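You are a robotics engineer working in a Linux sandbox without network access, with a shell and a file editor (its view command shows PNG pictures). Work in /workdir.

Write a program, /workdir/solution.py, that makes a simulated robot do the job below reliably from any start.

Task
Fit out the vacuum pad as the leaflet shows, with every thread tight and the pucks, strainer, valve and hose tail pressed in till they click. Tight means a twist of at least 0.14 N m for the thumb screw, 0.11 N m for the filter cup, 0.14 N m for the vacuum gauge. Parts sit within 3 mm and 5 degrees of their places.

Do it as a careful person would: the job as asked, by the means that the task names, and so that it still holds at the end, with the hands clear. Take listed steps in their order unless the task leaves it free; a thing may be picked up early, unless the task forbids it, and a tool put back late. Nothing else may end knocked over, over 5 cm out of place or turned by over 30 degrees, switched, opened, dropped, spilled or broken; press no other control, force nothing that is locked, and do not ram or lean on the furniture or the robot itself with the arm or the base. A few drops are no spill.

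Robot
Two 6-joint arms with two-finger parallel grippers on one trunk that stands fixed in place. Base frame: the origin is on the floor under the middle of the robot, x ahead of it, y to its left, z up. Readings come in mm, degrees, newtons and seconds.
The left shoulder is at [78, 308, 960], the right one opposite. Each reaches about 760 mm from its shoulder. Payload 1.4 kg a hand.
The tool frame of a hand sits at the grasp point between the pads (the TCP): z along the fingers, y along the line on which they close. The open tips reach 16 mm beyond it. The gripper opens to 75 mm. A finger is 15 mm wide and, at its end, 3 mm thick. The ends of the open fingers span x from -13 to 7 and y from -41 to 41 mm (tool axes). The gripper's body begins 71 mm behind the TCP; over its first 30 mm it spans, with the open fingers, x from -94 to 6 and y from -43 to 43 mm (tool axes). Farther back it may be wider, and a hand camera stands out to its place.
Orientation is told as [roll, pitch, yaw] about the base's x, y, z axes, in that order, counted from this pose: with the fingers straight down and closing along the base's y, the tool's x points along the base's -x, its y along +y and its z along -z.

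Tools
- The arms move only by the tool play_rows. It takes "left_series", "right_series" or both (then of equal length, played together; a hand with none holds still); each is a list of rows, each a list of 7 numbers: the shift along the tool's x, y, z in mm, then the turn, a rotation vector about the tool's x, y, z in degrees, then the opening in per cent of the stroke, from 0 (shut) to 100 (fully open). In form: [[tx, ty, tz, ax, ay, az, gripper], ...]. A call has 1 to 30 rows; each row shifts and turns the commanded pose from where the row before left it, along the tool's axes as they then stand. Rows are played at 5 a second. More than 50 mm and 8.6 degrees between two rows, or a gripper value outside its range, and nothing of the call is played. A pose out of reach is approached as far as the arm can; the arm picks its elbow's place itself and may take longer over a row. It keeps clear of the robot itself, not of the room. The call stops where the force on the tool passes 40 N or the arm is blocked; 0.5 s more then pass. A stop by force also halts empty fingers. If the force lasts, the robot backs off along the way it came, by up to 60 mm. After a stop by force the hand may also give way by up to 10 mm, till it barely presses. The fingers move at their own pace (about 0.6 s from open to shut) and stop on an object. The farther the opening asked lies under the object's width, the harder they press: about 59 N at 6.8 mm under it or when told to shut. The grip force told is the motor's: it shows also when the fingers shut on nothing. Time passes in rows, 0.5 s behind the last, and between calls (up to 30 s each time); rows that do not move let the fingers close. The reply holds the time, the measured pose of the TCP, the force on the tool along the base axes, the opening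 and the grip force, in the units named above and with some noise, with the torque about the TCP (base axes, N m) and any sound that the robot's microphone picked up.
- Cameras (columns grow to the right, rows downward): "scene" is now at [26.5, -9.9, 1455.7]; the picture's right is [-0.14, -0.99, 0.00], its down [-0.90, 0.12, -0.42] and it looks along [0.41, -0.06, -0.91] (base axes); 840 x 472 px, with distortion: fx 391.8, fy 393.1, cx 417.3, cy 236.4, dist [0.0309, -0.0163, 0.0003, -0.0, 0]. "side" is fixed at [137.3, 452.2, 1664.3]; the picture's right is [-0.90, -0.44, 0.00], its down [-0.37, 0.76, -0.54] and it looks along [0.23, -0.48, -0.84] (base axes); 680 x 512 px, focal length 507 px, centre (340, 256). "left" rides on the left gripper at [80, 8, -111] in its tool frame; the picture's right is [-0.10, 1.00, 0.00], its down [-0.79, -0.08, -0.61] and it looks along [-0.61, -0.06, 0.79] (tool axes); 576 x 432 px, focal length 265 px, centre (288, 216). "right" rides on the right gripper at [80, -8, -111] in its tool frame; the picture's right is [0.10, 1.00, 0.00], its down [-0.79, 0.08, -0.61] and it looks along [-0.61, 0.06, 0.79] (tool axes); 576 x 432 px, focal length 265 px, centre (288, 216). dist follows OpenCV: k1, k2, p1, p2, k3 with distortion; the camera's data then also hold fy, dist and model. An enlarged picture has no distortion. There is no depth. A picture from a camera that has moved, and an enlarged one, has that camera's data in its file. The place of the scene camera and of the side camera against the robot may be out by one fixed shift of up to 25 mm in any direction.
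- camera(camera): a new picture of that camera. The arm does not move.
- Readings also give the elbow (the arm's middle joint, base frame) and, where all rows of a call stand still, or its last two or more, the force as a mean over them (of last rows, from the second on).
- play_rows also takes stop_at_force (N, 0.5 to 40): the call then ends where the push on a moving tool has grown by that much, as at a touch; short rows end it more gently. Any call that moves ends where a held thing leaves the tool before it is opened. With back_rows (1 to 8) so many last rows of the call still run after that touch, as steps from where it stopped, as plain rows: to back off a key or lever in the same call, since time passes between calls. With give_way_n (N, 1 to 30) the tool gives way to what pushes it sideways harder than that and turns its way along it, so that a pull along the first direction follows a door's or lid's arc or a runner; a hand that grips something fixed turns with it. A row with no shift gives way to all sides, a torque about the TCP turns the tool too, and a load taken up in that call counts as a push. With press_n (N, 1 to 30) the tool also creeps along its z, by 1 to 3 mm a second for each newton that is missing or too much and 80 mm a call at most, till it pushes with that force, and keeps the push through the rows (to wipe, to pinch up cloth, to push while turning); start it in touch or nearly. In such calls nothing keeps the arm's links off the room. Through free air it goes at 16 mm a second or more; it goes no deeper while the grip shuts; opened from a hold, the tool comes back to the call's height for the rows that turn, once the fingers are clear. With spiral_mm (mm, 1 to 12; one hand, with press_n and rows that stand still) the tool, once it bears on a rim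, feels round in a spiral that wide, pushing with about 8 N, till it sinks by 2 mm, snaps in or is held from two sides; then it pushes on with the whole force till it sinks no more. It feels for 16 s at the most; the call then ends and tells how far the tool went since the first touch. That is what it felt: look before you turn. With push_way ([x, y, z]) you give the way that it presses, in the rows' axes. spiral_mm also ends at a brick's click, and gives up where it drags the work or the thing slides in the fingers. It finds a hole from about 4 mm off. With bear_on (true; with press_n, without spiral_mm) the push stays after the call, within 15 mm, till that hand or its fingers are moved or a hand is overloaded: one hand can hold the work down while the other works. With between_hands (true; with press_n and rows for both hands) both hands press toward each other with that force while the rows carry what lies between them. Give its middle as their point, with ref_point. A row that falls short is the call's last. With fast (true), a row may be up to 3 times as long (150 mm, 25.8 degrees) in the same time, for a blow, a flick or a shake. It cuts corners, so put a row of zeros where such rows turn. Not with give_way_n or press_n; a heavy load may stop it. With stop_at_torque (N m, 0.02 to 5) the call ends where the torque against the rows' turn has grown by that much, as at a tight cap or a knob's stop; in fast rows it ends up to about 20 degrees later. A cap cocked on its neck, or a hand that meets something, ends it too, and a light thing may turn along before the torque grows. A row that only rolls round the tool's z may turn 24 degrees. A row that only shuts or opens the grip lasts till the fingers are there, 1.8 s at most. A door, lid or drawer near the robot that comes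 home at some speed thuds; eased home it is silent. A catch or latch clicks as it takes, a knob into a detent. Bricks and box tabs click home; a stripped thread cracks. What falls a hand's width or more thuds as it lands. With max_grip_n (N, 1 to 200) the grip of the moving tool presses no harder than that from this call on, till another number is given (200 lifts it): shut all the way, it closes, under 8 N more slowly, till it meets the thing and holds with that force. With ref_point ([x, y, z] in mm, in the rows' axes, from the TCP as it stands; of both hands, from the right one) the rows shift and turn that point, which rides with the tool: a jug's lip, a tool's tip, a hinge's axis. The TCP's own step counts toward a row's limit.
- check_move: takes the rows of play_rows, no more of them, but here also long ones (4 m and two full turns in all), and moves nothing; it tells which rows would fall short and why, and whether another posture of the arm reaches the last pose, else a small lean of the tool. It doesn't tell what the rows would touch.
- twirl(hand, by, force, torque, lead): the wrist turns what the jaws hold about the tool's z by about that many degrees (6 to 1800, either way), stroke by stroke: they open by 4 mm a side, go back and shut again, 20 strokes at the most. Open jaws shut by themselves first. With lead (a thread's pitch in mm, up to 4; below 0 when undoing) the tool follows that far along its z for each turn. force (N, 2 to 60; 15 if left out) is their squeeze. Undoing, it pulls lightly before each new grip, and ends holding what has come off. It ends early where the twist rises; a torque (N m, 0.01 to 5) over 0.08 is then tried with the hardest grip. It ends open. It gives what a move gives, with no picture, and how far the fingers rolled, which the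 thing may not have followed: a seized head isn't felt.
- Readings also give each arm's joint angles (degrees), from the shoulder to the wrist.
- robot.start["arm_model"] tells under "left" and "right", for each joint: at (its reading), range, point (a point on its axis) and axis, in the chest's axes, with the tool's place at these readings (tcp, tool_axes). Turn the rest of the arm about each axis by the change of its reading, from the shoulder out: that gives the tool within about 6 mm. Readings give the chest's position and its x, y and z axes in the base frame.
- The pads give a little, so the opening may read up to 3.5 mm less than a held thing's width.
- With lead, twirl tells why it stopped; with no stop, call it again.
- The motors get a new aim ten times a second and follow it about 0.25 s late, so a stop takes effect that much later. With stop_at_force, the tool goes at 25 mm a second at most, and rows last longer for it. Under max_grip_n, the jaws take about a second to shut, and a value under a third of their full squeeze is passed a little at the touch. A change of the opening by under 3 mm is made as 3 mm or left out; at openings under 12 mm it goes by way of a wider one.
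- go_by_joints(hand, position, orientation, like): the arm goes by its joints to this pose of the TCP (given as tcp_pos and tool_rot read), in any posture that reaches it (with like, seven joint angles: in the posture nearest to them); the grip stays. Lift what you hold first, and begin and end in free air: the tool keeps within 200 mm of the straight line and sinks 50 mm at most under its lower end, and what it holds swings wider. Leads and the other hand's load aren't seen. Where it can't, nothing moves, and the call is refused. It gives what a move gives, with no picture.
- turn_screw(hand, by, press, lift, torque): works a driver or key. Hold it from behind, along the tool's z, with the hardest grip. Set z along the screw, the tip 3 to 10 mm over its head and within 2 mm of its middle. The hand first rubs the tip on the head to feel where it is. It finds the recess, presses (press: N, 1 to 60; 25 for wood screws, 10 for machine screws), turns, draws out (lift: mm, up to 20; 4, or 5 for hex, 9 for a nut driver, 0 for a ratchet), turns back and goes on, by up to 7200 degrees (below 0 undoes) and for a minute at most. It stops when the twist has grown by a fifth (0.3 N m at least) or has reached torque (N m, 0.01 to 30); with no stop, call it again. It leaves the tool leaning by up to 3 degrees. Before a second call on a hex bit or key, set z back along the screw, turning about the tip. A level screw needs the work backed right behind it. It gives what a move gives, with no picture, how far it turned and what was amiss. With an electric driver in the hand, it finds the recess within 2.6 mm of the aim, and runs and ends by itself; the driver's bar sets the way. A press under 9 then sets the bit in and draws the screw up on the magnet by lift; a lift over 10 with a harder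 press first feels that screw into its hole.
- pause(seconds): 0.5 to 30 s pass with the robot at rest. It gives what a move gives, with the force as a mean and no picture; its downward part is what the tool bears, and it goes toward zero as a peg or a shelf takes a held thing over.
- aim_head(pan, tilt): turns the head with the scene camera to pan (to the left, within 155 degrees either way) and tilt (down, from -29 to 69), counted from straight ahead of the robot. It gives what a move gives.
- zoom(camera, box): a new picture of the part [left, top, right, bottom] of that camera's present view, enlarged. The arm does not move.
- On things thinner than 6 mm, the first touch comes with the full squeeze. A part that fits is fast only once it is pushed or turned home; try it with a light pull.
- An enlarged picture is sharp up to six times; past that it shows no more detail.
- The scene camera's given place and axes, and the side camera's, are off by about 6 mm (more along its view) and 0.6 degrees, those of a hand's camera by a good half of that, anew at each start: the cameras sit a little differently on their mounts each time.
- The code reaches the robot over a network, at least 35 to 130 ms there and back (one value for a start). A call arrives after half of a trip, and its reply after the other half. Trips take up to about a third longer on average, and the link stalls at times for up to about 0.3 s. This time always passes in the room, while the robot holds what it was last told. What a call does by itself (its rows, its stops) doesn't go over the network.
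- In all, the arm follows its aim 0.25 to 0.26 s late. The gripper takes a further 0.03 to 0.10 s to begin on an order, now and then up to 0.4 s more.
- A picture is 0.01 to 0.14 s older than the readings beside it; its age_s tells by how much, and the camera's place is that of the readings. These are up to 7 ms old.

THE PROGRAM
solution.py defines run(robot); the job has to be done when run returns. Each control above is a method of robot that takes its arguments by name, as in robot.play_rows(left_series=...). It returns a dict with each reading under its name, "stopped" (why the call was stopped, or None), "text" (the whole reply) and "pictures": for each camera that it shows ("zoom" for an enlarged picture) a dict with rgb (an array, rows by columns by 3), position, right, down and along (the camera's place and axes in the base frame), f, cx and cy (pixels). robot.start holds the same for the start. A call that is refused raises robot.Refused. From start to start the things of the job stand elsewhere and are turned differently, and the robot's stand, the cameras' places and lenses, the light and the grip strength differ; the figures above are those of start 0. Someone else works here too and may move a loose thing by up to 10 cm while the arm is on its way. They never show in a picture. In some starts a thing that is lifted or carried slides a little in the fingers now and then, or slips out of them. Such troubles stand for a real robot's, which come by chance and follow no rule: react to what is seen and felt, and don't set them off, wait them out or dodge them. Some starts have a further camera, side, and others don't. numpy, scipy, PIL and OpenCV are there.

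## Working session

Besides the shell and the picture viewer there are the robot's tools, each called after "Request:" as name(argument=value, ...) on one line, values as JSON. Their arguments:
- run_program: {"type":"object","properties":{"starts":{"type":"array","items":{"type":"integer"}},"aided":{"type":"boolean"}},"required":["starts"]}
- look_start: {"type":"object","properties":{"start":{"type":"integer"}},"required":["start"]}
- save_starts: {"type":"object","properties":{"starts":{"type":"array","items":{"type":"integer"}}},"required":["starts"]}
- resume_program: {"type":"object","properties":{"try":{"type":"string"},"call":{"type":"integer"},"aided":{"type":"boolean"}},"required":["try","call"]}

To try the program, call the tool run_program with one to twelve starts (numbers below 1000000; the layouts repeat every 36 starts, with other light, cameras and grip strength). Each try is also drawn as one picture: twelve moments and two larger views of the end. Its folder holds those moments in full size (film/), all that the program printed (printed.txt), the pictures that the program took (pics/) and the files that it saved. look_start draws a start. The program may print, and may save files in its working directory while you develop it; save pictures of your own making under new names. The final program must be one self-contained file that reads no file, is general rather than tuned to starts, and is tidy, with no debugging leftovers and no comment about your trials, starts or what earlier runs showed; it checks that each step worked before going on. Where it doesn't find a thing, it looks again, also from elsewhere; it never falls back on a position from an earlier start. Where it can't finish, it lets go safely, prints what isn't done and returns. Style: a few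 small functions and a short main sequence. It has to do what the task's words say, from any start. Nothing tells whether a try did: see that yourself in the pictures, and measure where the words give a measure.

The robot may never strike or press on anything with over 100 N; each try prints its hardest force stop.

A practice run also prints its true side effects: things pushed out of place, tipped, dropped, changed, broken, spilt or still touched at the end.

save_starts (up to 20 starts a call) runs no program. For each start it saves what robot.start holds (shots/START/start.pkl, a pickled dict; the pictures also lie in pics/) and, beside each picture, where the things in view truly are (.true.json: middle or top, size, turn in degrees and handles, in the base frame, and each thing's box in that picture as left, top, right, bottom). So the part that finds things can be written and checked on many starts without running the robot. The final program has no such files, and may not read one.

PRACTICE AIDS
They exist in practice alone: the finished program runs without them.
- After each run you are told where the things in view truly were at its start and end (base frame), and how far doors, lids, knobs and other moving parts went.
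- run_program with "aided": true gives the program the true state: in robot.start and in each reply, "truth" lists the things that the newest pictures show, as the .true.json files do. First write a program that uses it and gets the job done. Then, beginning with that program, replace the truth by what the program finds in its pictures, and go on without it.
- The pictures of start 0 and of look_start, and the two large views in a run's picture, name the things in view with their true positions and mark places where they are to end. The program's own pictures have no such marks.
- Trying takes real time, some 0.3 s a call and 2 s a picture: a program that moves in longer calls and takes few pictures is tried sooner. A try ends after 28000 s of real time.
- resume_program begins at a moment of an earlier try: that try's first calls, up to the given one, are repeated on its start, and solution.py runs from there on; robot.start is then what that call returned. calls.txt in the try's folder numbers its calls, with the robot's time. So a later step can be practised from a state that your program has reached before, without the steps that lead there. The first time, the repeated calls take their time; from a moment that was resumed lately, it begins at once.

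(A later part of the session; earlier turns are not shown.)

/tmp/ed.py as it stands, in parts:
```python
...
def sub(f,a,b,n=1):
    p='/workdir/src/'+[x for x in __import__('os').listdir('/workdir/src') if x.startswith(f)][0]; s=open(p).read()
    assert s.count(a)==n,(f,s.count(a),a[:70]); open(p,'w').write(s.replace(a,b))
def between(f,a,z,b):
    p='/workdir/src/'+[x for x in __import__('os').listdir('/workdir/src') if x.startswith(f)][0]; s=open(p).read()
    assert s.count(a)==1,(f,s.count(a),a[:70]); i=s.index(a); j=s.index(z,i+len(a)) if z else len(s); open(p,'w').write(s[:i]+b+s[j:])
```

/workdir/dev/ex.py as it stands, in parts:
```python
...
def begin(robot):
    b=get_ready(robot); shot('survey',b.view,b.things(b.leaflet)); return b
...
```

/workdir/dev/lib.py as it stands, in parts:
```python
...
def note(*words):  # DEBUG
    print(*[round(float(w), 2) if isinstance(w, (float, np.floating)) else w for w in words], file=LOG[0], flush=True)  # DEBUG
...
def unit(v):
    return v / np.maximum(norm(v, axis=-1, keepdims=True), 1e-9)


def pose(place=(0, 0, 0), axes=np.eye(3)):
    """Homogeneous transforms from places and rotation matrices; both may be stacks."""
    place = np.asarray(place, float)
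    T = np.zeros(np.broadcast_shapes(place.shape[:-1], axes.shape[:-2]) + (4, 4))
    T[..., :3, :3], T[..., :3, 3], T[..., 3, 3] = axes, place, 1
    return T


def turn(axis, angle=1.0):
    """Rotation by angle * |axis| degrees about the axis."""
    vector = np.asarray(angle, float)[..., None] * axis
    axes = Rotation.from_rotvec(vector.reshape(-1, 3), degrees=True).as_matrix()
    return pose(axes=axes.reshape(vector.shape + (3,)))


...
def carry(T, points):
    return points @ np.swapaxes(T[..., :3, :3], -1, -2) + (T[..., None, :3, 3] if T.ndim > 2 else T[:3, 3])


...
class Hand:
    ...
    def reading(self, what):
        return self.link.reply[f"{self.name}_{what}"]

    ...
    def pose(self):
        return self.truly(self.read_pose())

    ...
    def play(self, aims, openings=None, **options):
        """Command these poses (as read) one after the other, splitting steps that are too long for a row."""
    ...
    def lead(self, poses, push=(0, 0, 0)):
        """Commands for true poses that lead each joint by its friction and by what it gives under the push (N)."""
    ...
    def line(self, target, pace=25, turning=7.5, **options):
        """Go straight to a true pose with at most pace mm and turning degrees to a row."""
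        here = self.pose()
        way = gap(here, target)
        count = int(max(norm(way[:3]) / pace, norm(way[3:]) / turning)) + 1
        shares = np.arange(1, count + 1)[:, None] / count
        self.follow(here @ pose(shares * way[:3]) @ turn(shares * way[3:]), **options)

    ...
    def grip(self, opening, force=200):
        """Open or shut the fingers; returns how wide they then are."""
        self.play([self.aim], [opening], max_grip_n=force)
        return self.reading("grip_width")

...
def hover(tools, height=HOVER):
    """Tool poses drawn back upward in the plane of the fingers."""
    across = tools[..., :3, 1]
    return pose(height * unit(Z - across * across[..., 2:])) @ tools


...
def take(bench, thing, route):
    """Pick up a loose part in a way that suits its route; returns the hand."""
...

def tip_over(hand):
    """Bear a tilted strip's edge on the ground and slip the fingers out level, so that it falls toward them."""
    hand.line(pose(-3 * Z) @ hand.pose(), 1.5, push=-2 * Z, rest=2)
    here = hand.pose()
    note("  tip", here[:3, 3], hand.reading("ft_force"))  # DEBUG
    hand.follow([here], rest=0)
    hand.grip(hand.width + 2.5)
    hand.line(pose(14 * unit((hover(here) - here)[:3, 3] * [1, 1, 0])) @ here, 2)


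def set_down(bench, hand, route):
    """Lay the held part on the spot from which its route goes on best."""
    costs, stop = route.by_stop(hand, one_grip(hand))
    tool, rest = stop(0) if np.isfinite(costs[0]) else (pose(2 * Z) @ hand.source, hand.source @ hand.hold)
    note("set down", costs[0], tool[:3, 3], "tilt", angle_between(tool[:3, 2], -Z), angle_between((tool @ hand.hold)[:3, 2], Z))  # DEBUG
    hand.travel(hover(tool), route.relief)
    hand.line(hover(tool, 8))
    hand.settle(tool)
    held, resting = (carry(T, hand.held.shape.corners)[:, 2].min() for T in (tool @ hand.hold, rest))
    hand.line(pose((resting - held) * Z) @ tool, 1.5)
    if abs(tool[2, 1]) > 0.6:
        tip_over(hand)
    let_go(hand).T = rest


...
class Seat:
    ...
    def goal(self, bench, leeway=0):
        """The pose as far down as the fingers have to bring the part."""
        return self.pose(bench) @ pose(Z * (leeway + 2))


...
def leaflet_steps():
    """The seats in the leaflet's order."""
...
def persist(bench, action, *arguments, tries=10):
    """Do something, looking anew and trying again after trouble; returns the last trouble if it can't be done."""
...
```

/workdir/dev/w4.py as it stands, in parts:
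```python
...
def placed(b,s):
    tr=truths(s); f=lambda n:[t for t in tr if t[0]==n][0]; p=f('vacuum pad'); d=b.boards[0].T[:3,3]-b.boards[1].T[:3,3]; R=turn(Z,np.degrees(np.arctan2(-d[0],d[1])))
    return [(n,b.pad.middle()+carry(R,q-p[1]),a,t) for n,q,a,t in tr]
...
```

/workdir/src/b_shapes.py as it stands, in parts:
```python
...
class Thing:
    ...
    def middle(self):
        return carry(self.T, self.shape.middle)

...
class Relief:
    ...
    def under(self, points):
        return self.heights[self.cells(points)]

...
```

```bash
cd /workdir; cat src/e_arm.py; cat dev/ex.py; cat dev/ed.py
```

```text
# ---------------------------------------------------------------- the arms

# joint offsets, displacement of the base, displacement of the camera, sag under gravity
ERROR_SIZES = np.array([3, 3, 3, 3, 3, 5] + [8, 8, 8, 0.8, 0.8, 0.8] + [3, 3, 4, 0.4, 0.4, 0.4] + [0.6] * 4)
LAGS = np.outer([-1, 1], [0.2, 0.7, 0.6, 0.42, 0.4, 0.42])  # degrees by which each joint trails, going down and going up
STIFFNESS = np.array([80, 80, 80, 10, 10, 10])  # N m per radian
FINGER_ENDS = np.array([[5.2, -39.05, 14], [5.2, 39.05, 14]])  # the middles of the open fingers' ends, in the tool's frame


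class Link:
    """The robot, with its latest readings."""

    def __init__(self, robot):
        self.robot, self.reply = robot, robot.start
        self.clicked = False  # whether a part was heard to snap in, and not to pop out again

    def call(self, control, **arguments):
        try:
            reply = getattr(self.robot, control)(**arguments)
        except self.robot.Refused as refusal:
            raise Trouble(f"{control} was refused: {refusal}") from refusal
        if "left_tcp_pos" in reply:
            self.reply = reply
            self.clicked = ("snap" in reply["text"] or self.clicked) and not re.search(r"\bpop\b", reply["text"])
            for line in reply["text"].split("\n"):  # DEBUG
                if "heard" in line: note("   <<", line)  # DEBUG
            if reply["stopped"]: note("STOPPED", control, reply["time"], reply["stopped"])  # DEBUG
        return reply

    def zoom(self, camera, middle, width, size):
        """An enlarged picture about a pixel, kept within a picture of that size."""
        extent = np.minimum(np.rint(width * size / size[0]), size)
        corner = np.rint(np.clip(middle - extent / 2, 0, size - extent))
        return self.call("zoom", camera=camera, box=[int(k) for k in (*corner, *(corner + extent))])["pictures"]["zoom"]


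class Hand:
    """One arm, with a model of how its true pose differs from its readings."""

    def __init__(self, link, name):
        self.link, self.name, self.side = link, name, SIDES[name]
        self.white, self.opening = np.full(3, 200.0), 75.0
        self.lags = LAGS.copy()
        self.wanted = self.way = np.zeros(6)  # the joint angles that the last move was to end at, and their way there
        self.aim, self.parked = self.read_pose(), False
        self.held = self.hold = self.width = None  # the thing in the fingers, its pose in the tool's frame, its width
        self.source = None  # the tool's pose as it took that thing
        self.setbacks = []  # the tool's poses at which the present step has failed
        s = self.side
        axes = np.array([[0.0973 * s, -0.7875, -0.6086], [0.9952, 0.0768 * s, 0.0597 * s], [0, -0.6116, 0.7912]])
        self.mount = pose([80.5, -8 * s, -111], Rotation.from_matrix(axes).as_matrix())
        self.lens = view_of(link.robot.start["pictures"][name], self.mount)
        self.forget()

    def forget(self):
        self.errors, self.sightings = np.zeros(len(ERROR_SIZES)), []
        self.lens.rgb[:] = 0  # the brightest that each pixel has been, so that only the fingers stay dark

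    def reading(self, what):
        return self.link.reply[f"{self.name}_{what}"]

    def joints(self):
        return np.delete(self.reading("joint angles"), 2)

    def read_pose(self):
        axes = Rotation.from_euler("xyz", self.reading("tool_rot"), degrees=True).as_matrix()
        return pose(self.reading("tcp_pos"), axes @ DOWN)

    def truly(self, read, errors=None):
        """The true tool pose for a pose as read."""
        errors = self.errors if errors is None else errors
        q = inverse(self.side, read)[0]
        upper, fore, hand = np.moveaxis(np.sin(np.radians(np.cumsum(q[..., 1:4], -1))), -1, 0)
        zero, (a, b, c, d) = 0 * upper, errors[18:]
        sag = np.stack([zero, a * (upper + 0.6 * fore), b * fore, c * hand, d * np.cos(np.radians(q[..., 4])), zero], -1)
        return self.base(errors) @ forward(self.side, q + errors[:6] + sag) @ inv(forward(self.side, q)) @ read

    def base(self, errors):
        return about([430, 0, 780], step(errors[6:12]))

    def as_read(self, true):
        read = true
        for _ in range(4):
            read = read @ inv(self.truly(read)) @ true
        return read

    def reach(self, true):
        """Joint readings for true tool poses, and their margin to the limits."""
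        a, b = self.errors[18:20]
        return inverse(self.side, inv(self.base(self.errors)) @ true, self.errors[:6] + [0, 1.2 * a, b, 0, 0, 0])

    def pose(self):
        return self.truly(self.read_pose())

    def camera_mount(self, errors=None):
        return self.mount @ step((self.errors if errors is None else errors)[12:18])

    def learn(self, view, seen):
        """Refit the error model, given a whole view with the fingers open and the camera's true pose for it."""
        self.sightings.append((self.read_pose(), seen))
        self.lens.rgb = np.maximum(self.lens.rgb, view.rgb)
        reads, cameras = (np.array(column) for column in zip(*self.sightings))
        ends = np.array([dark_peak(self.lens, pixel) for pixel in self.lens.project(FINGER_ENDS)])

        def misfit(x):
            errors = x * ERROR_SIZES
            mount = self.camera_mount(errors)
            apart = gap(self.truly(reads, errors) @ mount, cameras) / [0.6, 0.6, 0.5, 0.12, 0.12, 0.12]
            beside = (self.lens.project(carry(self.mount @ inv(mount), FINGER_ENDS)) - ends) / 0.2 * (len(reads) > 4)
            return np.concatenate([apart.ravel(), beside.ravel(), x])

        self.errors = least_squares(misfit, self.errors / ERROR_SIZES, loss="soft_l1", f_scale=2, max_nfev=15).x * ERROR_SIZES

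    def fingers(self):
        return [Thing("finger", self.pose() @ pose(way * self.reading("grip_width") / 2 * Y), FINGERS[way]) for way in (1, -1)]

    def look(self, point=None, half=0):
        """A view from the hand's camera, enlarged to half mm around the point if one is given."""
        C = self.pose() @ self.camera_mount()
        if point is None:
            picture = self.link.call("camera", camera=self.name)["pictures"][self.name]
        else:
            whole = View(self.lens.rgb, C, self.lens.focal, self.lens.centre)
            width = max(2 * half * whole.scale(point) * 1.4, whole.size[0] / 6)
            picture = self.link.zoom(self.name, whole.project(point), width, whole.size)
        view = view_of(picture, C)
        view.white = self.white
        return view

    def go(self, read):
        """Go to a pose (as read) by the joints, after which the commanded pose is known exactly."""
        angles = Rotation.from_matrix(read[:3, :3] @ DOWN).as_euler("xyz", degrees=True)
        reply = self.link.call("go_by_joints", hand=self.name, position=read[:3, 3].tolist(), orientation=angles.tolist(),
                               like=np.insert(inverse(self.side, read)[0], 2, 0).tolist())
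        self.aim, self.parked = self.read_pose() if reply["stopped"] else read, False

    def play(self, aims, openings=None, **options):
        """Command these poses (as read) one after the other, splitting steps that are too long for a row."""
        rows = []
        for aim, self.opening in zip(aims, [self.opening] * len(aims) if openings is None else openings):
            way = gap(self.aim, aim)
            count = int(max(norm(way[:3]) / 49, norm(way[3:]) / 8.5) / (3 if options.get("fast") else 1)) + 1
            for target in [self.aim @ step(way * (k + 1) / count) for k in range(count)]:
                row = gap(self.aim, target)
                rows.append([*row[:3].round(1), *row[3:].round(2), min(100, self.opening / 0.75)])  # as fine as the robot takes it
                self.aim, self.parked = self.aim @ step(np.array(rows[-1][:6])), False
        for start in range(0, len(rows), 30):
            reply = self.link.call("play_rows", **{f"{self.name}_series": np.array(rows[start:start + 30]).tolist()}, **options)
            if self.held:
                self.held.T = self.pose() @ self.hold
            if reply["stopped"] or "out of reach" in reply["text"]:
                note("SHORT", [line for line in reply["text"].split("\n") if "reach" in line], len(rows), [x.name for x in __import__("traceback").extract_stack()[-6:-1]])  # DEBUG
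                self.aim = self.read_pose()
                raise Trouble(reply["stopped"]) if reply["stopped"] else OutOfReach(f"the {self.name} arm is at its limit")

    def lead(self, poses, push=(0, 0, 0)):
        """Commands for true poses that lead each joint by its friction and by what it gives under the push (N)."""
        q = inverse(self.side, self.as_read(poses))[0]
        motion = np.diff(np.vstack([self.joints(), q]), axis=0)
        for k in range(1, len(q)):
            motion[k] += 0.6 * motion[k - 1]
        tips = forward(self.side, q[:, None] + np.vstack([np.zeros(6), np.eye(6) * 0.01]))[..., :3, 3]
        levers = (tips[:, 1:] - tips[:, :1]) / np.radians(0.01) / 1000
        weight = WEIGHTS.get(self.held.kind, 0) if self.held else 0
        way = np.clip(motion / 0.25, -1, 1)
        self.wanted, self.way = q[-1], way[-1]
        ahead = self.lags[0] + (self.lags[1] - self.lags[0]) * (1 + way) / 2
        ahead += np.degrees((levers * (push + weight * Z)[..., None, :]).sum(-1) / STIFFNESS)
        return forward(self.side, q + ahead)

    def follow(self, poses, push=(0, 0, 0), rest=1, **options):
        aims = self.lead(np.array(poses), push)
        self.play(np.concatenate([aims] + [aims[-1:]] * rest), **options)

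    def line(self, target, pace=25, turning=7.5, **options):
        """Go straight to a true pose with at most pace mm and turning degrees to a row."""
        here = self.pose()
        way = gap(here, target)
        count = int(max(norm(way[:3]) / pace, norm(way[3:]) / turning)) + 1
        shares = np.arange(1, count + 1)[:, None] / count
        self.follow(here @ pose(shares * way[:3]) @ turn(shares * way[3:]), **options)

    def adapt(self):
        """After a move through free air, correct the lags by what the joints have fallen short."""
        short = self.wanted - inverse(self.side, self.read_pose())[0]
        if abs(short).max() < 1.5:
            self.lags += 0.15 * short.clip(-0.6, 0.6) * (np.outer([-1, 1], self.way) > 0.9)
            self.lags = self.lags.clip(LAGS - 0.6, LAGS + 0.6)

    def settle(self, target, tolerance=1.5):
        """Come down on a true pose from just above it, and again if the joints' friction leaves the tool off it."""
        aim, blocked = target, 0
        for _ in range(4):
            self.line(hover(aim, 10), 12, rest=0)
            self.line(aim, 3)
            left = (target - self.pose())[:3, 3]
            note("  settle", left)  # DEBUG
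            if left[2] < -3.5:
                blocked += 1
            else:
                self.adapt()
                aim = pose(0.4 * left) @ aim
            if norm(left) < tolerance or blocked == 2:
                break

    def grip(self, opening, force=200):
        """Open or shut the fingers; returns how wide they then are."""
        self.play([self.aim], [opening], max_grip_n=force)
        return self.reading("grip_width")

    def travel(self, target, relief, opening=None):
        """Swing to a true pose along the joints, raised as far as the things on the way call for."""
        ends = inverse(self.side, np.array([self.read_pose(), self.as_read(target)]))[0]
        points = hand_skin(self.opening)
        if self.held:
            points = np.vstack([points, carry(self.hold, self.held.shape.skin)])

        def raised(shares, angles):
            q = ends[0] + np.outer(shares, ends[1] - ends[0])
            unfold = np.outer(np.clip(q[:, 2] / 100 - 0.9, 0, 0.6), [0, 0, -1, 1, 0, 0])
            return forward(self.side, np.clip(q + np.c_[angles] * (unfold + [0, -1, 0, 1, 0, 0]), LOWEST + 2, HIGHEST - 2))

        for angle in range(0, 40, 2):
            placed = carry(self.truly(raised(np.linspace(0, 1, 50), [angle])), points)
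            if (placed[..., 2] - relief.under(placed)[..., -1]).min() > 10:
                break
        across = int(2 + (abs(ends[1] - ends[0]) / [8, 8, 8, 13, 13, 15]).max())
        ramp = ease(np.arange(1, angle // 3 + 2) / (angle // 3 + 1)) * angle if angle else []
        shares = [0] * len(ramp) + [*ease(np.arange(1, across + 1) / across)] + [1] * len(ramp)
        angles = [*ramp] + [angle] * across + [angle - a for a in ramp]
        self.opening = self.opening if opening is None else opening
        try:
            self.follow(self.truly(raised(shares, angles)), fast=True)
        except OutOfReach:
            note("ASTRAY", ends, angle)  # DEBUG
            self.go(self.as_read(pose(60 * Z) @ target))
            self.line(target)
        before = self.read_pose()  # DEBUG
        self.go(self.aim)
        if norm(gap(before, self.read_pose())[:3]) > 2.5: note("anchor", self.name, gap(before, self.read_pose()))  # DEBUG
        if norm(gap(self.read_pose(), self.aim)[:3]) > 25:
            raise Trouble(f"the {self.name} arm did not get to its aim")
        self.adapt()

    def park(self, relief=None):
        """Move out of the head camera's view."""
        place = pose([150, -480 * self.side, 1000], DOWN)
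        if not self.parked:
            if relief:
                self.travel(self.truly(place), relief)
            else:
                self.go(place)
            self.parked = True


import sys,time,os,traceback,copy; sys.path.insert(0,'/workdir/dev')
import lib
from lib import *
from dbg import *
np.set_printoptions(precision=1,suppress=True,linewidth=200)
def start_no(): return int(os.getcwd().split('start')[-1].split('_')[0])
NS=[0]
def slim(v):
    v=copy.copy(v); v.rgb=v.rgb.astype(np.float16); return v
def true_note(kind):
    t=TRUTH[0]
    if not t: return
    t=t['things'] if isinstance(t,dict) else t
    pad=[x for x in t if x['name']=='vacuum pad']
    if not pad: return
    P=pose(pad[0]['centre'])@turn(Z,pad[0]['yaw']+90)@pose([-14,48,19])
    for x in t:
        p=carry(inv(P),np.array(x['centre']))
        if all(w in x['name'] for w in kind.split()) and abs(p[0]-14)<125 and abs(p[1]+48)<140: note('   TRUE',kind,p,x['yaw']-pad[0]['yaw'],x['tilt'])
def _shot(label,view,things,others=(),crop=None,thing=None,head=None):
    if label=='measure' and things[-1].kind!='puck': true_note(things[-1].kind)
    NS[0]+=1; os.makedirs('sh',exist_ok=True); name='sh/%03d_%s'%(NS[0],label.replace(' ','_')); note('   #%d'%NS[0],label)
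    cv2.imwrite(name+'.jpg',overlay(view,things,others,crop=crop,up=1 if crop is None else 400)[...,::-1])
    if label!='survey': pickle.dump(dict(view=slim(view),things=[(t.kind,t.T) for t in things],others=[(t.kind,t.T,[k for k in FINGERS if FINGERS[k] is t.shape]) for t in others],thing=thing and (thing.kind,thing.T)),open(name+'.pkl','wb'))
def load_shot(f):
    d=pickle.load(open(f,'rb')); v=d['view']; v.rgb=v.rgb.astype(np.float32)
    return v,[Thing(*t) for t in d['things']],[Thing(k,T,FINGERS[w[0]] if w else None) for k,T,w in d['others']],d['thing'] and Thing(*d['thing'])
def safe(f):
    def run(robot):
        LOG[0]=open('log.txt','w'); SHOT[0]=_shot; t0=time.process_time()
        try: f(Log(robot,False))
        except Exception as e:
            m=('ERR',repr(e),[(x.lineno,x.name) for x in traceback.extract_tb(e.__traceback__)[1:]]); print(*m); note(*m)
        print('cpu',round(time.process_time()-t0))
    return run
def dump(b,path):
    R=b.link.robot; b.link.robot=None; vs=b.view,b.overview; b.view,b.overview=map(slim,vs)
    pickle.dump(b,open(path,'wb')); b.link.robot=R; b.view,b.overview=vs
    if R: note('checkpoint',path,'call',R.n)
def undump(path,robot=None):
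    b=pickle.load(open(path,'rb'))
    for v in b.view,b.overview: v.rgb=v.rgb.astype(np.float32)
    for t in b.things(): t.shape=SHAPES[t.kind]
    b.__dict__.setdefault('doubted',[]); b.failures=b.misses=0; b.bounds=b.centre+[[40-TABLE_EDGE,-520,-99],[300,520,99]]
    for t in b.things(): t.__dict__.setdefault('threaded',False)
    b.link.robot=robot
    if robot and 'left_tcp_pos' in robot.start: b.link.reply=robot.start
    return b
def begin(robot):
    b=get_ready(robot); shot('survey',b.view,b.things(b.leaflet)); return b
def prepare(b):
    note('===== clear'); r=persist(b,clear_way); note('===== draw'); print('prep',r,persist(b,draw_near,tries=3),round(b.link.reply['time']),end='; ')
def jobs(b,which=None,tries=6,stop=False):
    if not hasattr(b,'seats'): b.seats=leaflet_steps()
    for k,seat in enumerate(b.seats):
        if which is not None and k not in which: continue
        t=b.link.reply['time']; note('=====',k,seat.kind,t); r=persist(b,fit_part,seat,tries=tries); print(k,seat.kind[:5],'FAIL %s'%r if r else 'ok',b.failures or '',round(b.link.reply['time']-t),end='; ')
        if r and (stop or k==0): return
def grab(b,kind,key=lambda t:t.middle()[0]):
    t=b.link.reply['time']; note('===== grab',kind,t)
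    r=persist(b,lambda b: clear_away(b,[max((x for x in b.loose if x.kind==kind),key=key)]),tries=6); print('grab',kind,r or 'ok',b.failures,round(b.link.reply['time']-t),end='; ')
def whole(b,seats=None):
    b.seats=seats=seats or leaflet_steps()
    r=fit_all(b,seats[:12]) or fit_all(b,seats)
    print('RESULT',r,[s.kind for s in seats if not s.done],round(b.link.reply['time']),end='; ')
    persist(b,stand_back,tries=3)
def watch(log,names=('peck_in','let_go','poke','lift')):
    """after the calls made by these functions, look whether strips or pad have jumped"""
    last=[None]; inner=log.r
    class W:
        start=inner.start; Refused=inner.Refused
        def __getattr__(s,n):
            def f(**k):
                r=getattr(inner,n)(**k)
                st=[(x.name,x.lineno) for x in traceback.extract_stack() if x.filename.endswith('lib.py')]
                if log.on and (n=='go_by_joints' or n=='play_rows' and any(a in names for a,_ in st)):
                    t=inner.camera(camera='scene')['truth']; t=t['things'] if isinstance(t,dict) else t
                    now=np.array([[*x['centre'],x['tilt']] for x in t if 'strip' in x['name'] or x['name']=='vacuum pad'],float)
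                    if last[0] is not None and now.shape==last[0].shape and abs(now-last[0]).max()>1.5:
                        note('JOLT',r['time'],st[-6:-2],(now-last[0]).astype(int).tolist(),r['right_ft_force'])
                    last[0]=now
                return r
            return f
    log.r=W(); log.on=False

def strips_truth(b,label):
    t=b.link.robot.camera(camera='scene')['truth']; t=t['things'] if isinstance(t,dict) else t
    pad=[x for x in t if x['name']=='vacuum pad'][0]; P=pose(pad['centre'])@turn(Z,pad['yaw']+90)@pose([-14,48,19])
    out=[(carry(inv(P),np.array(x['centre'])).round(0).tolist(),x['tilt']) for x in t if 'strip' in x['name']]
    note('TRUTH',label,out); print(label,[o[0][2] for o in out],end='; ')
def nudge(b,seat,way,dist):
    place=seat.pose(b); hand,tools=fingertip(b,carry(place,np.array([[20,-11*way,3.5],[20,(dist-9)*way,3.5]])),b.relief(seat.thing),10)
    b.use(hand); hand.travel(pose(35*Z)@tools[0],b.relief(),0); hand.settle(tools[0]); hand.line(tools[1],2,rest=2); note('nudged',hand.reading('ft_force')); hand.line(pose(40*Z)@hand.pose(),5); hand.grip(50)
def spill(b,seat,where):
    thing=seat.thing; b.fitted.remove(thing); b.loose.append(thing)
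    try:
        hand=take(b,thing,b.route(seat.kind,seat.goal(b),thing))
        hand.line(b.pad.T@where@inv(b.pad.T)@hover(hand.source,45),10); hand.line(b.pad.T@where@inv(b.pad.T)@hover(hand.source,17),10); let_go(hand)
    finally:
        if thing in b.loose: b.loose.remove(thing)
        b.fitted.append(thing); thing.T=seat.pose(b)
def sabotage(b,label,f,*a):
    note('===== sabotage',label); t=b.link.reply['time']
    try: f(b,*a)
    except Trouble as e: print('sab failed',e,end='; '); note('sab failed',e); b.upset=True
    persist(b,stand_back,tries=2); strips_truth(b,label); r=fit_all(b,b.seats); persist(b,stand_back,tries=2); strips_truth(b,'-> %s %d'%(r,b.link.reply['time']-t))
def wedge(b,seat,roll):
    thing=seat.thing; b.fitted.remove(thing); b.loose.append(thing)
    try:
        hand=take(b,thing,b.route(seat.kind,seat.goal(b),thing))
        place=seat.pose(b); spin=min(HALF_TURNS,key=lambda S:norm(gap(place@S,thing.T)[3:]))
        at=lambda z: place@pose([0,-0.5*np.sign(roll),z])@turn(X,roll)@spin@inv(hand.hold)
        hand.line(at(25),10,4); hand.settle(at(8)); hand.line(at(3),1.5,push=-3*Z,rest=2); let_go(hand)
    finally:
        if thing in b.loose: b.loose.remove(thing)
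        b.fitted.append(thing); thing.T=seat.pose(b)
def sab(b,seats,label,f,*a):
    note('===== sabotage',label); t=b.link.reply['time']
    try: f(b,*a)
    except Trouble as e: print('sab failed',e,end='; '); note('sab failed',e); b.upset=True
    persist(b,stand_back,tries=2); r=fit_all(b,seats); print(label,'->',r,round(b.link.reply['time']-t))

def monitor(log,b):
    """after every move, a close picture of the plate and the truth"""
    inner=log.r; os.makedirs('mon',exist_ok=True); f=open('mon.txt','w'); last=[None]; k=[0]
    px=b.head.project(b.pad.T[:3,3]); w=190; h=int(w*b.head.size[1]/b.head.size[0]); box=[int(px[0]-w/2),int(px[1]-h/2)]; box+=[box[0]+w,box[1]+h]
    class W:
        start=inner.start; Refused=inner.Refused
        def __getattr__(s,n):
            def g(**kw):
                r=getattr(inner,n)(**kw)
                st=[x.name for x in traceback.extract_stack() if x.filename.endswith(('lib.py','solution.py')) and x.name not in ('call','play','persist','run','<lambda>')]
                if n in ('play_rows','go_by_joints','pause') and not (n=='play_rows' and 'travel' in st) and not 'take' in st:
                    z=inner.zoom(camera='scene',box=box); t=z['truth']; t=t['things'] if isinstance(t,dict) else t; k[0]+=1
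                    cv2.imwrite('mon/%04d.jpg'%k[0],z['pictures']['zoom']['rgb'][...,::-1],[1,92])
                    now={}
                    for x in t:
                        if 'strip' in x['name'] or x['name']=='vacuum pad': now.setdefault(x['name'][:4],[]).append([int(v) for v in (*x['centre'],x['yaw'],x['tilt'])])
                    ch=''
                    if last[0]:
                        for q in now:
                            if len(now[q])==len(last[0].get(q,[])) and now[q]!=last[0][q]: ch+=' %s%s'%(q,(np.array(now[q])-last[0][q]).tolist())
                    last[0]=now
                    print(k[0],r['time'],'>'.join(st[-4:]),r['left_ft_force'],r['right_ft_force'],'thud' if 'thud' in r['text'] else '','CHANGE'+ch if ch else '',file=f,flush=True)
                return r
            return g
    log.r=W()
import sys
def sub(f,a,b,n=1):
    p='/workdir/src/'+[x for x in __import__('os').listdir('/workdir/src') if x.startswith(f)][0]; s=open(p).read()
    assert s.count(a)==n,(f,s.count(a),a[:70]); open(p,'w').write(s.replace(a,b))
def between(f,a,z,b):
    p='/workdir/src/'+[x for x in __import__('os').listdir('/workdir/src') if x.startswith(f)][0]; s=open(p).read()
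    assert s.count(a)==1,(f,s.count(a),a[:70]); i=s.index(a); j=s.index(z,i+len(a)) if z else len(s); open(p,'w').write(s[:i]+b+s[j:])
```

```bash
cd /workdir; cat src/g_bench.py; sed -n '/^class Relief/,$p' src/b_shapes.py
```

```text
# ---------------------------------------------------------------- what the robot knows of the table

TABLE_EDGE = 200  # how far the table reaches from the middle of the boards toward the robot


class Bench:
    """The things on the table, in a frame that is tied to the head camera and levelled by the pad."""

    def __init__(self, robot):
        self.link, self.random = Link(robot), np.random.default_rng(0)
        self.hands = [Hand(self.link, name) for name in SIDES]
        self.pad, self.loose, self.fitted, self.doubted = None, [], [], []
        self.upset = False  # whether the table has to be surveyed anew
        self.failures = self.misses = 0  # how often the present step has failed, and how often by a missed grip

    def open(self, pan, tilt):
        """Find the pad, the boards, the leaflet and the parts with the head turned so."""
        for hand in self.hands:
            hand.park()
        self.link.call("aim_head", pan=pan, tilt=tilt)
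        self.head = view_of(self.link.call("camera", camera="scene")["pictures"]["scene"])
        overview, view = self.photograph()
        levelling = about(view.eye, swing(self.pad.T[:3, 2], Z))
        self.head.C = overview.C = view.C = levelling @ view.C
        self.pad.T = levelling @ self.pad.T
        self.table = self.pad.T[2, 3] - PAD_HEIGHT
        middle = self.pad.middle() * [1, 1, 0] + self.table * Z
        self.boards = [find_fixture(view, f"{name} board", middle - 285 * side * Y, [self.pad]) for name, side in SIDES.items()]
        self.homes = [board.T for board in self.boards]
        self.centre = np.mean(self.homes, 0)[:3, 3]
        self.leaflet = find_fixture(overview, "leaflet", self.centre + 185 * X, [self.pad])
        self.bounds = self.centre + [[40 - TABLE_EDGE, -520, -99], [300, 520, 99]]  # where a part is safe on the table
        self.view, self.overview = view, overview  # DEBUG
        self.find_parts(view)

    def things(self, *left_out):
        every = [self.pad, *self.boards, self.leaflet, *self.loose, *self.fitted]
        return [thing for thing in every if thing not in left_out and all(thing is not hand.held for hand in self.hands)]

    def relief(self, *left_out):
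        return Relief(self.things(*left_out), self.table)

    def host(self, kind):
        return next(thing for thing in [self.pad, *self.fitted] if thing.kind == kind)

    def move_work(self, move):
        """Move the pad with all that is fitted to it."""
        for thing in self.pad, *self.fitted:
            thing.T = move @ thing.T

    def photograph(self):
        """An overview and a sharp view of the table from the head camera; also finds the pad in them."""
        head = self.head

        def enlarged(pixel, width):
            return view_of(self.link.zoom("scene", np.array(pixel), width, head.size), head.C)

        overview = enlarged(head.centre, head.size[0])
        if self.pad is None:
            self.pad = Thing("pad", spot_pad(overview))
            self.corners = head.project(self.pad.middle() + list(itertools.product((-260, 400), (-560, 560), [-18])))
        low, high = np.maximum(self.corners.min(0), 0), np.minimum(self.corners.max(0), head.size)
        extent = head.size * head.focal / SHARP
        counts = np.ceil((high - low - 8) / (extent - 8)).astype(int)
        middles = itertools.product(*map(np.linspace, low + extent / 2, high - extent / 2, counts))
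        view = stitch([enlarged(middle, extent[0]) for middle in middles], overview, SHARP)
        view.white = overview.white = plate_white(view, self.pad.T)
        if hasattr(self, "table"):
            pad = follow_flat(view, self.pad, self.fitted)
        else:
            pad = refine(view, self.pad, (), 14, (0.5, 0.5, 2), 16, (10, 1))
            pad = refine(view, pad, (), 4, (0.2, 0.2, 0.5), 4, (10, 1))
        self.move_work(pad.T @ inv(self.pad.T))
        return overview, view

    def survey(self):
        """Bring the places of all things up to date with the head camera."""
        for hand in self.hands:
            hand.park(self.relief())
        _, view = self.photograph()
        for board in self.boards:
            board.T = follow_flat(view, board, [self.pad]).T
        ground, known, self.loose = [self.pad, *self.boards, *self.fitted], self.loose, []
        for thing in known:
            seen = locate(view, thing.kind, thing.T[None], 6, ground, (2, 2), 1, self.loose)
            if credit(seen, self.doubted) > PARTS[thing.kind].sure - 0.06:
                self.loose.append(thing if norm(seen.middle() - thing.middle()) < 4 else seen)
        self.find_parts(view)
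        self.view = view  # DEBUG
        shot("survey", view, self.things(self.leaflet))  # DEBUG

    def find_parts(self, view, hidden=(), strictness=0):
        """Look in a view for the parts that are neither fitted nor known to lie somewhere."""
        ground = [self.pad, *self.boards]
        relief = Relief(ground + self.fitted, self.table)
        points = view.on_level(np.mgrid[:view.size[0], :view.size[1]].T, self.table + 5) - self.centre
        free = (points[..., 0] > 5 - TABLE_EDGE) & (points[..., 0] < 330) & (abs(points[..., 1]) < 560)
        free &= ~cover(view, [self.leaflet, *hidden], 5) & (cv2.erode(view.rgb.max(2), np.ones((9, 9))) > 0)
        maps = clue_maps(view, view.scale(view.on_level(view.size / 2, self.table)))
        maps["whiter"] *= ~cover(view, [Thing("plate", self.pad.T)], 2)
        for kind, part in PARTS.items():
            for _ in range(part.count - sum(thing.kind == kind for thing in self.loose + self.fitted)):
                taken = self.loose + self.fitted
                clue = sum(maps[name] for name in part.clues) * (free & ~cover(view, taken, 2))
                thing = find_part(view, kind, clue, ground, relief, taken, self.doubted)
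                if thing and thing.quality > strictness * part.sure:
                    self.loose.append(thing)
                    note("found", kind, thing.quality, thing.middle() - self.table * Z, angle_between(thing.T[:3, 2], Z))  # DEBUG

    def scout(self, kind):
        """Look for a part all over the table with the hands' cameras."""
        self.loose = [thing for thing in self.loose if thing.kind != kind or thing.quality > PARTS[kind].sure]
        for y, x in itertools.product((-420, -220, 0, 220, 420), (-110, 100)):
            if any(thing.kind == kind for thing in self.loose):
                return
            point = self.centre + [x, y, 10]
            hand = self.nearest_hand(point)
            self.find_parts(self.visit(hand, point, 100), hand.fingers(), 1)
        raise Trouble(f"no {kind} is to be seen")

    def spots(self, relief, keep_out=0):
        """A few free, level places within easy reach, at least keep_out to the side of the pad's middle."""
        grid = np.mgrid[self.centre[0] - TABLE_EDGE + 60:560:20, -560:561:20, :1].reshape(3, -1).T
        disc = np.vstack([radius * SPINS[:, :3, 0] for radius in (0, 12, 24, 36)])
        heights = relief.under(grid[:, None] + disc)
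        grid[:, 2] = heights[:, 0, 0]
        level = (heights[..., -1].max(1) - heights[..., 0].min(1) < 2) & (grid[:, 2] < self.table + PAD_HEIGHT + 2)
        grid = grid[level & (abs(grid[:, 1] - self.pad.middle()[1]) >= keep_out) & (abs(grid[:, 1] - self.centre[1]) < 520)]
        chosen = []
        for aim in itertools.product((330, 430), (-430, -280, -130, 130, 280, 430), [0]):
            chosen += [norm((grid - aim)[:, :2], axis=1).argmin()] if len(grid) else []
        return grid[np.unique(chosen).astype(int)]

    def route(self, kind, goal, *left_out, keep_out=0):
        relief = self.relief(*left_out)
        return Route(self.hands, kind, goal, relief, self.spots(relief, keep_out))

    def nearest_hand(self, point):
        return min(self.hands, key=lambda hand: norm(point - arm_base(hand.side)))

    def outlooks(self, hand, point, distances, lean, relief):
        """Some tool poses from which the hand's camera sees the point."""
        random, n = self.random, 6000
        leans = turn(random.uniform(-lean, lean, (n, 3)) * [1, 1, 0]) @ turn(Z, random.uniform(-180, 180, n))
        ahead = carry(hand.mount, random.uniform(*distances, (n, 1)) * unit(np.array([0, -0.3, 1])))
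        poses = pose(point) @ leans @ pose(axes=DOWN) @ pose(-ahead)
        poses = poses[hand.reach(poses)[1] > 8][:800]
        return poses[relief.room(pose([10, 0, -25]) @ poses, hand_skin(75)) == len(Relief.MARGINS)]

    def tour(self, hand, point, count, relief):
        """Outlooks on a point that are as unlike each other as may be, in a handy order."""
        poses = self.outlooks(hand, point, (190, 270), 32, relief)
        if len(poses) < count:
            return poses
        q = hand.reach(poses)[0] * [2, 1, 1, 1, 1.5, 0.6]
        chosen = [abs(hand.reach(poses)[0] - hand.joints()).max(1).argmin()]
        while len(chosen) < count:
            chosen.append(np.min([norm(q - q[k], axis=1) for k in chosen], 0).argmax())
        for k in range(1, count):
            chosen[k:] = sorted(chosen[k:], key=lambda other: abs(q[other] - q[chosen[k - 1]]).max())
        return poses[chosen]

    def calibrate(self, hand, board):
        """Learn the arm's errors from its camera's views of the pad and of the board on its side."""
        relief = Relief(self.things(), self.table + 85)
        for _ in range(3):
            hand.forget()
            misses = []
            for fixture, count in (self.pad, 8), (board, 3):
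                for target in self.tour(hand, fixture.middle() + 15 * Z, count, relief):
                    hand.travel(target, relief)
                    view, seen = hand.look(), Thing(fixture.kind, fixture.T)
                    if len(hand.sightings) < 4:
                        view.white = plate_white(view, self.pad.T)
                        seen = search(view, seen, hand.fingers(), 55)
                    seen = refine(view, seen, hand.fingers(), 18, 3, 8, (10, 10))
                    misses.append(norm(seen.middle() - fixture.middle()))
                    if seen.quality > 0.6 and (len(hand.sightings) < 4 or misses[-1] < 12):
                        hand.learn(view, fixture.T @ inv(seen.T) @ view.C)
                        if fixture is self.pad:
                            hand.white = 350 * unit(plate_white(view, seen.T))
            note("calibrated", hand.name, np.array(misses), len(hand.sightings), hand.errors[12:18], (hand.lens.project(carry(hand.mount @ inv(hand.camera_mount()), FINGER_ENDS)) - [dark_peak(hand.lens, p) for p in hand.lens.project(FINGER_ENDS)]).ravel())  # DEBUG
            if len(hand.sightings) > 6 and np.median(misses[4:]) < 5:
                return hand.park(relief)
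        raise Trouble(f"the {hand.name} hand's camera does not make out the pad")

    def use(self, hand):
        """Get the other arm out of the way."""
        for other in self.hands:
            if other is not hand and not other.parked:
                other.park(self.relief())

    def visit(self, hand, point, radius):
        """A close view of what lies within a radius of a point, from as steeply above as the hand can get."""
        relief = self.relief()
        poses = self.outlooks(hand, point, 150 + radius + np.array([0, 40]), 55, relief)
        if not len(poses):
            raise Trouble(f"the place is out of the {hand.name} hand's sight")
        slant = angle_between((poses @ hand.mount)[:, :3, 3] - point, Z)
        way = abs(hand.reach(poses)[0] - hand.joints()).max(1) / (6 + 30 * self.failures)
        self.use(hand)
        hand.travel(poses[(abs(slant - 30).clip(4) + way).argmin()], relief, 60)
        return hand.look(point, radius + 28)

    def around(self, hand, thing):
        """What may hide a thing from the hand's camera."""
        near = [other for other in self.things(thing, self.leaflet)
                if norm(other.middle() - thing.middle()) < other.shape.radius + thing.shape.radius + 15]
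        return hand.fingers() + near

    def confirm(self, thing, seen):
        """Take over the pose in which a loose part was seen, or give the part up as lost."""
        note(" seen", thing.kind, seen.quality, seen.shown / seen.shape.radius, seen.middle() - thing.middle(), angle_between(seen.T[:3, 2], Z))  # DEBUG
        fitted = any(other.kind[-5:] == seen.kind[-5:] and other.holds(seen.middle(), 1) for other in self.fitted)
        on_pad = "strip" in seen.kind and self.pad.holds(seen.middle() - 20 * Z, 5)
        if fitted or not convincing(seen, max(min(0.02 * self.failures, 0.1), 0.12 * on_pad)):
            self.loose.remove(thing)
            self.doubted.append(thing)
            raise Trouble(f"the {thing.kind} is not where it was")
        twins = seen.T @ turn(X, [0, 90] if "strip" in thing.kind else [0])
        thing.T, thing.quality = max(twins, key=lambda T: abs(T[:3, 2] @ thing.T[:3, 2])), seen.quality

    def inspect(self, hand, thing):
        """Make out from close by how a loose part lies."""
        view = self.visit(hand, thing.middle(), thing.shape.radius)
        seen = recognise(view, thing, self.around(hand, thing), self.relief(thing))
        shot("inspect", view, [seen], thing=thing, others=self.around(hand, thing), head=self.view)  # DEBUG
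        self.confirm(thing, seen)

    def sight_held(self, hand, view):
        """Correct where the held part sits in the fingers, between which it may have turned or slid."""
        held, tool = hand.held, hand.pose()

        def located(pitches, play):
            poses = tool @ about(12 * Z, turn(Y, pitches)) @ hand.hold
            return locate(view, held.kind, poses, 4, hand.fingers(), (1.5, 0.4, 1.5, 0.05, play, 0.2), 2, axes=tool[:3, :3])

        kept, turned = located([0], 0.6), located([0, 5, -5, 10, -10, 17, -17, 25, -25, 34, -34, 44, -44], 5)
        doubt = 0.07 if held.kind in ("puck", "strainer") else 0.04  # a flat disc hardly shows its tilt
        seen = turned if turned.quality > kept.quality + doubt + norm(gap(kept.T, turned.T)[3:]) / 700 else kept
        note(" held", seen.quality, gap(hand.hold, inv(tool) @ seen.T))  # DEBUG
        if seen.quality > 0.4:
            held.T, hand.hold = seen.T, inv(tool) @ seen.T

    def sight_work(self, hand, kind, point, half=80):
        """A view of a point of the work, in which its pad or manifold and any held part are located again."""
        view, host = hand.look(point, half), self.host(kind)
        others = hand.fingers() + [thing for thing in (*self.fitted, hand.held) if thing and thing is not host]
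        for radius, least in (10, 0.55), (30, 0.62), (5, 0.45):
            seen = refine(view, host, others, radius, (0, 0, radius / 12), 0, (3, 3, 1.5, 0.3, 0.3, 0.7))
            note(" work", kind, seen.quality, gap(host.T, seen.T))  # DEBUG
            if seen.quality > least:
                self.move_work(seen.T @ inv(host.T))
                break
        else:
            shot("lost work", view, [seen], others=others)  # DEBUG
            if not self.failures:
                raise Trouble(f"the {kind} is not where it was")
        if hand.held:
            self.sight_held(hand, view)
            shot("aim", view, [host, hand.held], others=others)  # DEBUG
        return view


class Relief:
    """The height of the things over every square millimetre, also grown sideways by some margins."""

    CORNER, SIZE, MARGINS = np.array([0, -800]), np.array([1000, 1600]), (0, 1, 2, 4, 7)

    def __init__(self, things, table):
        self.table, height = table, np.full(self.SIZE, table, np.float32)
        height[:165] = 905  # the robot's stand
        self.holes = np.vstack([carry(thing.T, thing.shape.holes) for thing in things])
        for thing in things:
            for (_, corners), planes in zip(thing.shape.pieces, thing.shape.planes):
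                corners = carry(thing.T, corners)[:, :2] - self.CORNER
                (x0, y0), (x1, y1) = np.clip([corners.min(0), corners.max(0) + 1], 0, self.SIZE).astype(int)
                planes = planes @ inv(thing.T)
                cells = np.mgrid[x0:x1, y0:y1].transpose(1, 2, 0) + self.CORNER
                rising = planes[:, 2] > -1e-3
                levels = -(cells @ planes[:, :2].T + planes[:, 3]) / np.where(rising, planes[:, 2].clip(1e-3), planes[:, 2])
                top, bottom = levels[..., rising].min(-1), levels[..., ~rising].max(-1)
                if thing.kind == "pad":
                    x, y, z = np.moveaxis(carry(inv(thing.T), np.dstack([cells, top])), -1, 0)
                    top -= 5 * (z > -1) * (abs(np.maximum(abs(x) - 75, abs(y) - 60)) < 6.6)  # the groove
                height[x0:x1, y0:y1] = np.maximum(height[x0:x1, y0:y1], np.where(top > bottom, top, 0))
        discs = [cv2.getStructuringElement(cv2.MORPH_ELLIPSE, (2 * r + 1,) * 2) for r in self.MARGINS]
        self.heights = np.stack([cv2.dilate(height, disc) for disc in discs], -1)
        self.floor = cv2.erode(height, discs[2])

    def cells(self, points):
        return tuple(np.moveaxis(np.clip(np.rint(points[..., :2]).astype(int) - self.CORNER, 0, self.SIZE - 1), -1, 0))

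    def under(self, points):
        return self.heights[self.cells(points)]

    def depth(self, points):
        """How deep points lie in the things, not counting those that just graze a side."""
        return self.floor[self.cells(points)] - points[..., 2]

    def rest(self, thing):
        """The pose in which a thing comes to rest when it is let down from about its present one."""
        T, points = thing.T, thing.shape.points[::2]
        if T[2, 2] > 0.9 and points[:, 2].min() < -8:
            near_hole = norm(carry(T, points)[:, None, :2] - self.holes[:, :2], axis=2).min(1) < 9
            points = points[(points[:, 2] > -0.1) | ~near_hole]
        for reach in 4, 2, 0.7, 0.3:
            tilts = np.mgrid[-3:4, -3:4, :1].reshape(3, -1).T * reach
            poses = about(carry(T, thing.shape.middle), turn(tilts)) @ T
            lifts = self.depth(carry(poses, points)).max(1)
            best = (lifts + 0.04 * norm(tilts, axis=1)).argmin()
            T = pose(lifts[best] * Z) @ poses[best]
        return T

    def sink(self, poses, points, eye):
        """The poses, each moved along the eye's line of sight to the lowest place that is free for its points."""
        placed = carry(poses, points)
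        rays = placed.mean(1) - eye
        heights = self.table + np.array([0, 6, 12, 18, 20, 28, 37, 50])[:, None] - placed[..., 2].min(1)
        shifts = rays * (heights / rays[:, 2])[..., None]
        buried = (self.depth(placed + shifts[:, :, None]) > 1.5).mean(-1)
        return pose(shifts[np.maximum(buried, 0.06).argmin(0), np.arange(len(poses))]) @ poses

    def bears(self, poses, points):
        """Whether, in each pose, the points rest on something on all sides of their middle."""
        placed = carry(poses, points)
        touching = placed[..., 2] < self.under(placed)[..., 3] + 4
        spans = (placed - placed.mean(1, keepdims=True)) @ turn(Z, np.arange(0, 360, 30))[:, :3, 0].T
        return ((spans > -8) & touching[..., None]).any(1).all(1)

    def room(self, poses, points):
        """For each pose, how many of the margins a hand's points keep; 0 is a collision.

        Behind the fingers the points lie far apart, so there they need the widest margin."""
        kept = []
        for chunk in np.array_split(poses, len(poses) // 300 + 1):
            placed = carry(chunk, points)
            clear = placed[..., 2:] > self.under(placed)
            kept.append((clear.all(1) & clear[:, points[:, 2] < -35, -1:].all(1)).sum(1))
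        return np.concatenate(kept)
```

```bash
cd /workdir/dev; cat > p70.py <<'E'
from ed import *
sub('b_','''        self.holes = np.vstack([carry(thing.T, thing.shape.holes) for thing in things])
''','''        self.holes = np.vstack([carry(thing.T, thing.shape.holes) for thing in things])
        self.midline = np.mean([thing.T[1, 3] for thing in things if "board" in thing.kind])
''')
sub('b_','''            clear = placed[..., 2:] > self.under(placed)
''','''            clear = (placed[..., 2:] > self.under(placed)) & (abs(placed[..., 1:2] - self.midline) < 600)  # a wall may stand beyond
''')
between('h_','def tip_over(hand):','def set_down','''def tip_over(hand):
    """Bear a tilted strip's edge on the ground and draw the opening fingers out level, so that it falls toward them."""
    here = pose(-3 * Z) @ hand.pose()
    back = unit((hover(here) - here)[:3, 3] * [1, 1, 0])
    hand.line(here, 1.5, push=-2 * Z, rest=2)
    hand.play(hand.lead(pose(np.outer(np.arange(4, 29, 4), back)) @ here, -2 * Z), [0, 0] + [hand.width + 8] * 5)


''')
E
python3 p70.py; cd ..; python3 build.py; grep -n "Relief(" src/* | cut -c1-170; sed -n '/^def hand_skin/,/^class/p' src/b_shapes.py; grep -n "^FINGER\|^BODY" -A4 src/b_shapes.py | head -40
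cat > solution.py <<'E'
import sys; sys.path.insert(0,'/workdir/dev')
from ex import *
W=[];K=[0];R=[]
def side(hand,width):
    note(' strip width',width); W.append(round(width,1))
    if abs(hand.hold[1,2])<0.7: hand.hold=hand.hold@turn(X,90); hand.held.T=hand.pose()@hand.hold
    hand.width=13 if width>11.0 else 12
lib.tell_side=side
def peek(hand,label):
    p=hand.pose(); z=hand.link.robot.camera(camera=hand.name); t=z['truth']; t=t['things'] if isinstance(t,dict) else t
    x=min((x for x in t if 'long' in x['name']),key=lambda x:norm(np.array(x['centre'])-p[:3,3]))
    note('PEEK',label,x['centre'],x['yaw'],x['tilt'],'tool',p[:3,3],'roll',np.degrees(np.arcsin(p[2,1])),hand.reading('grip_width'),hand.reading('ft_force')); return x['tilt']
def tip(hand):
    v='CA'[K[0]%2]; K[0]+=1; note('hold',v,hand.hold[:3,3])
    here=pose(-3*Z)@hand.pose(); back=unit((hover(here) - here)[:3, 3] * [1, 1, 0])
    hand.line(here, 1.5, push=-2 * Z, rest=2); a=peek(hand,'pushed')
    if v=='C':
        hand.grip(0,4); peek(hand,'light')
    hand.play(hand.lead(pose(np.outer(np.arange(4,29,4),back))@here,-2*Z),[0,0]+[hand.width+8]*5)
    c=peek(hand,'back'); R.append((v,a,c,abs(a-c)<45))
lib.tip_over=tip
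def once(b,seat,kind):
    th=max((t for t in b.loose if t.kind==kind),key=lambda t:t.middle()[1] if len(W)==0 else -norm(t.middle()-b.last))
    route=b.route(kind,seat.goal(b),th); hand=take(b,th,route); set_down(b,hand,route); b.last=th.middle()
@safe
def run(robot):
    b=begin(robot); S=leaflet_steps()
    for k in range(8): persist(b,once,S[9],'long strip',tries=2)
    print(W,R)
E
```

```text
src/g_bench.py:41:        return Relief(self.things(*left_out), self.table)
src/g_bench.py:95:        relief = Relief(ground + self.fitted, self.table)
src/g_bench.py:165:        relief = Relief(self.things(), self.table + 85)
src/h_skills.py:398:    relief = Relief(bench.things(seat.thing) + [Thing(seat.kind, place)], bench.table)
def hand_skin(*widths):
    """Points on a hand with its fingers at these widths, in the tool's frame."""
    return np.vstack([PALM_SKIN] + [(FINGER_SKIN + width / 2 * Y) * [1, way, 1] for width in widths for way in (1, -1)])


class Relief:
165:FINGER = [(16, -6, 3), (-12, -32, 7), (-42, -60, 17), (-58, -103, 22), (-71, -103, 22)]  # z, back edge, thickness
166-
167-
168-def finger_pieces(way, swell):
169-    rings = [box("dark", (back - swell, 6 + swell), (-way * swell / 2, way * (thick + swell)), (z,))[1] for z, back, thick in FINGER]
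--
173:FINGERS = {way: Shape(finger_pieces(way, 1.2), spacing=20) for way in (1, -1)}
174-PALM = [box("dark", (-102, 8), (-45, 45), (-121, -65)), box("dark", (-81, -7), (-38, 38), (-206, -109)),
175-        box("dark", (0, 105), (-27, 27), (-148, -100))]
176:FINGER_SKIN = np.vstack([skin(corners + [0, 0, extra], spacing)
177-                         for (_, corners), spacing, extra in zip(finger_pieces(1, 0), (6, 14, 18, 24), (0.7, 2, 5, 5))])
178-PALM_SKIN = np.vstack([skin(corners, spacing) for (_, corners), spacing in zip(PALM, (20, 36, 20))])
179-
180-
```

```bash
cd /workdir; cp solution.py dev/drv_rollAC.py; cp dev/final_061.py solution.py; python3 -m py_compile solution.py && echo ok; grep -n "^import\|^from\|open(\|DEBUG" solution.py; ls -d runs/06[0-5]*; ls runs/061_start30
```

```text
ok
1:import collections
2:import contextlib
3:import functools
4:import itertools
5:import re
7:import cv2
8:import numpy as np
9:from numpy.linalg import inv, norm
10:from scipy.linalg import block_diag
11:from scipy.optimize import least_squares
12:from scipy.spatial import ConvexHull
13:from scipy.spatial.transform import Rotation
1295:    def open(self, pan, tilt):
2189:            bench.open(pan, tilt)
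runs/060_start13
runs/060_start28
runs/060_start29
runs/061_start30
runs/061_start31
runs/061_start32
runs/061_start33
runs/062_start32
runs/063_start13
runs/063_start32
runs/064_start32
runs/065_start13
runs/065_start32
calls.txt
film
film.png
pics
printed.txt
solution.py
```

Request:
look_start(start=32)

```text
time: 0.0
left_tcp_pos: [276.8, 441.3, 965.3]
left_tool_rot: [0.4, 0.7, 0.1]
left_ft_force: [0.0, 0.1, 0.4]
left_ft_torque: [-0.01, 0.02, 0.02]
left_grip_width: 75.0
left_grasp_force: 0.1
left_joint angles: [-28.1, 5.9, 0.0, 101.9, 72.6, 90.7, -28.0]
left_elbow: [101.9, 321.9, 1223.2]
right_tcp_pos: [246.4, -482.8, 1007.9]
right_tool_rot: [-0.9, 0.0, -0.2]
right_ft_force: [-1.2, 0.3, -1.2]
right_ft_torque: [0.03, 0.0, 0.02]
right_grip_width: 75.0
right_grasp_force: 0.1
right_joint angles: [-38.0, 4.5, 0.0, 93.5, 81.4, 90.7, -37.9]
right_elbow: [91.9, -324.9, 1222.9]
chest position: [-0.0, 0.2, 959.9]
chest axes: [[1.0, -0.0004, 0.0], [0.0004, 1.0, 0.0], [0.0, 0.0, 1.0]]
head pan, tilt: [-2.4, 53.3]
pictures: runs/066_start32/pics/000_scene.png, runs/066_start32/pics/000_right.png, runs/066_start32/pics/000_left.png, runs/066_start32/pics/000_side.png
```

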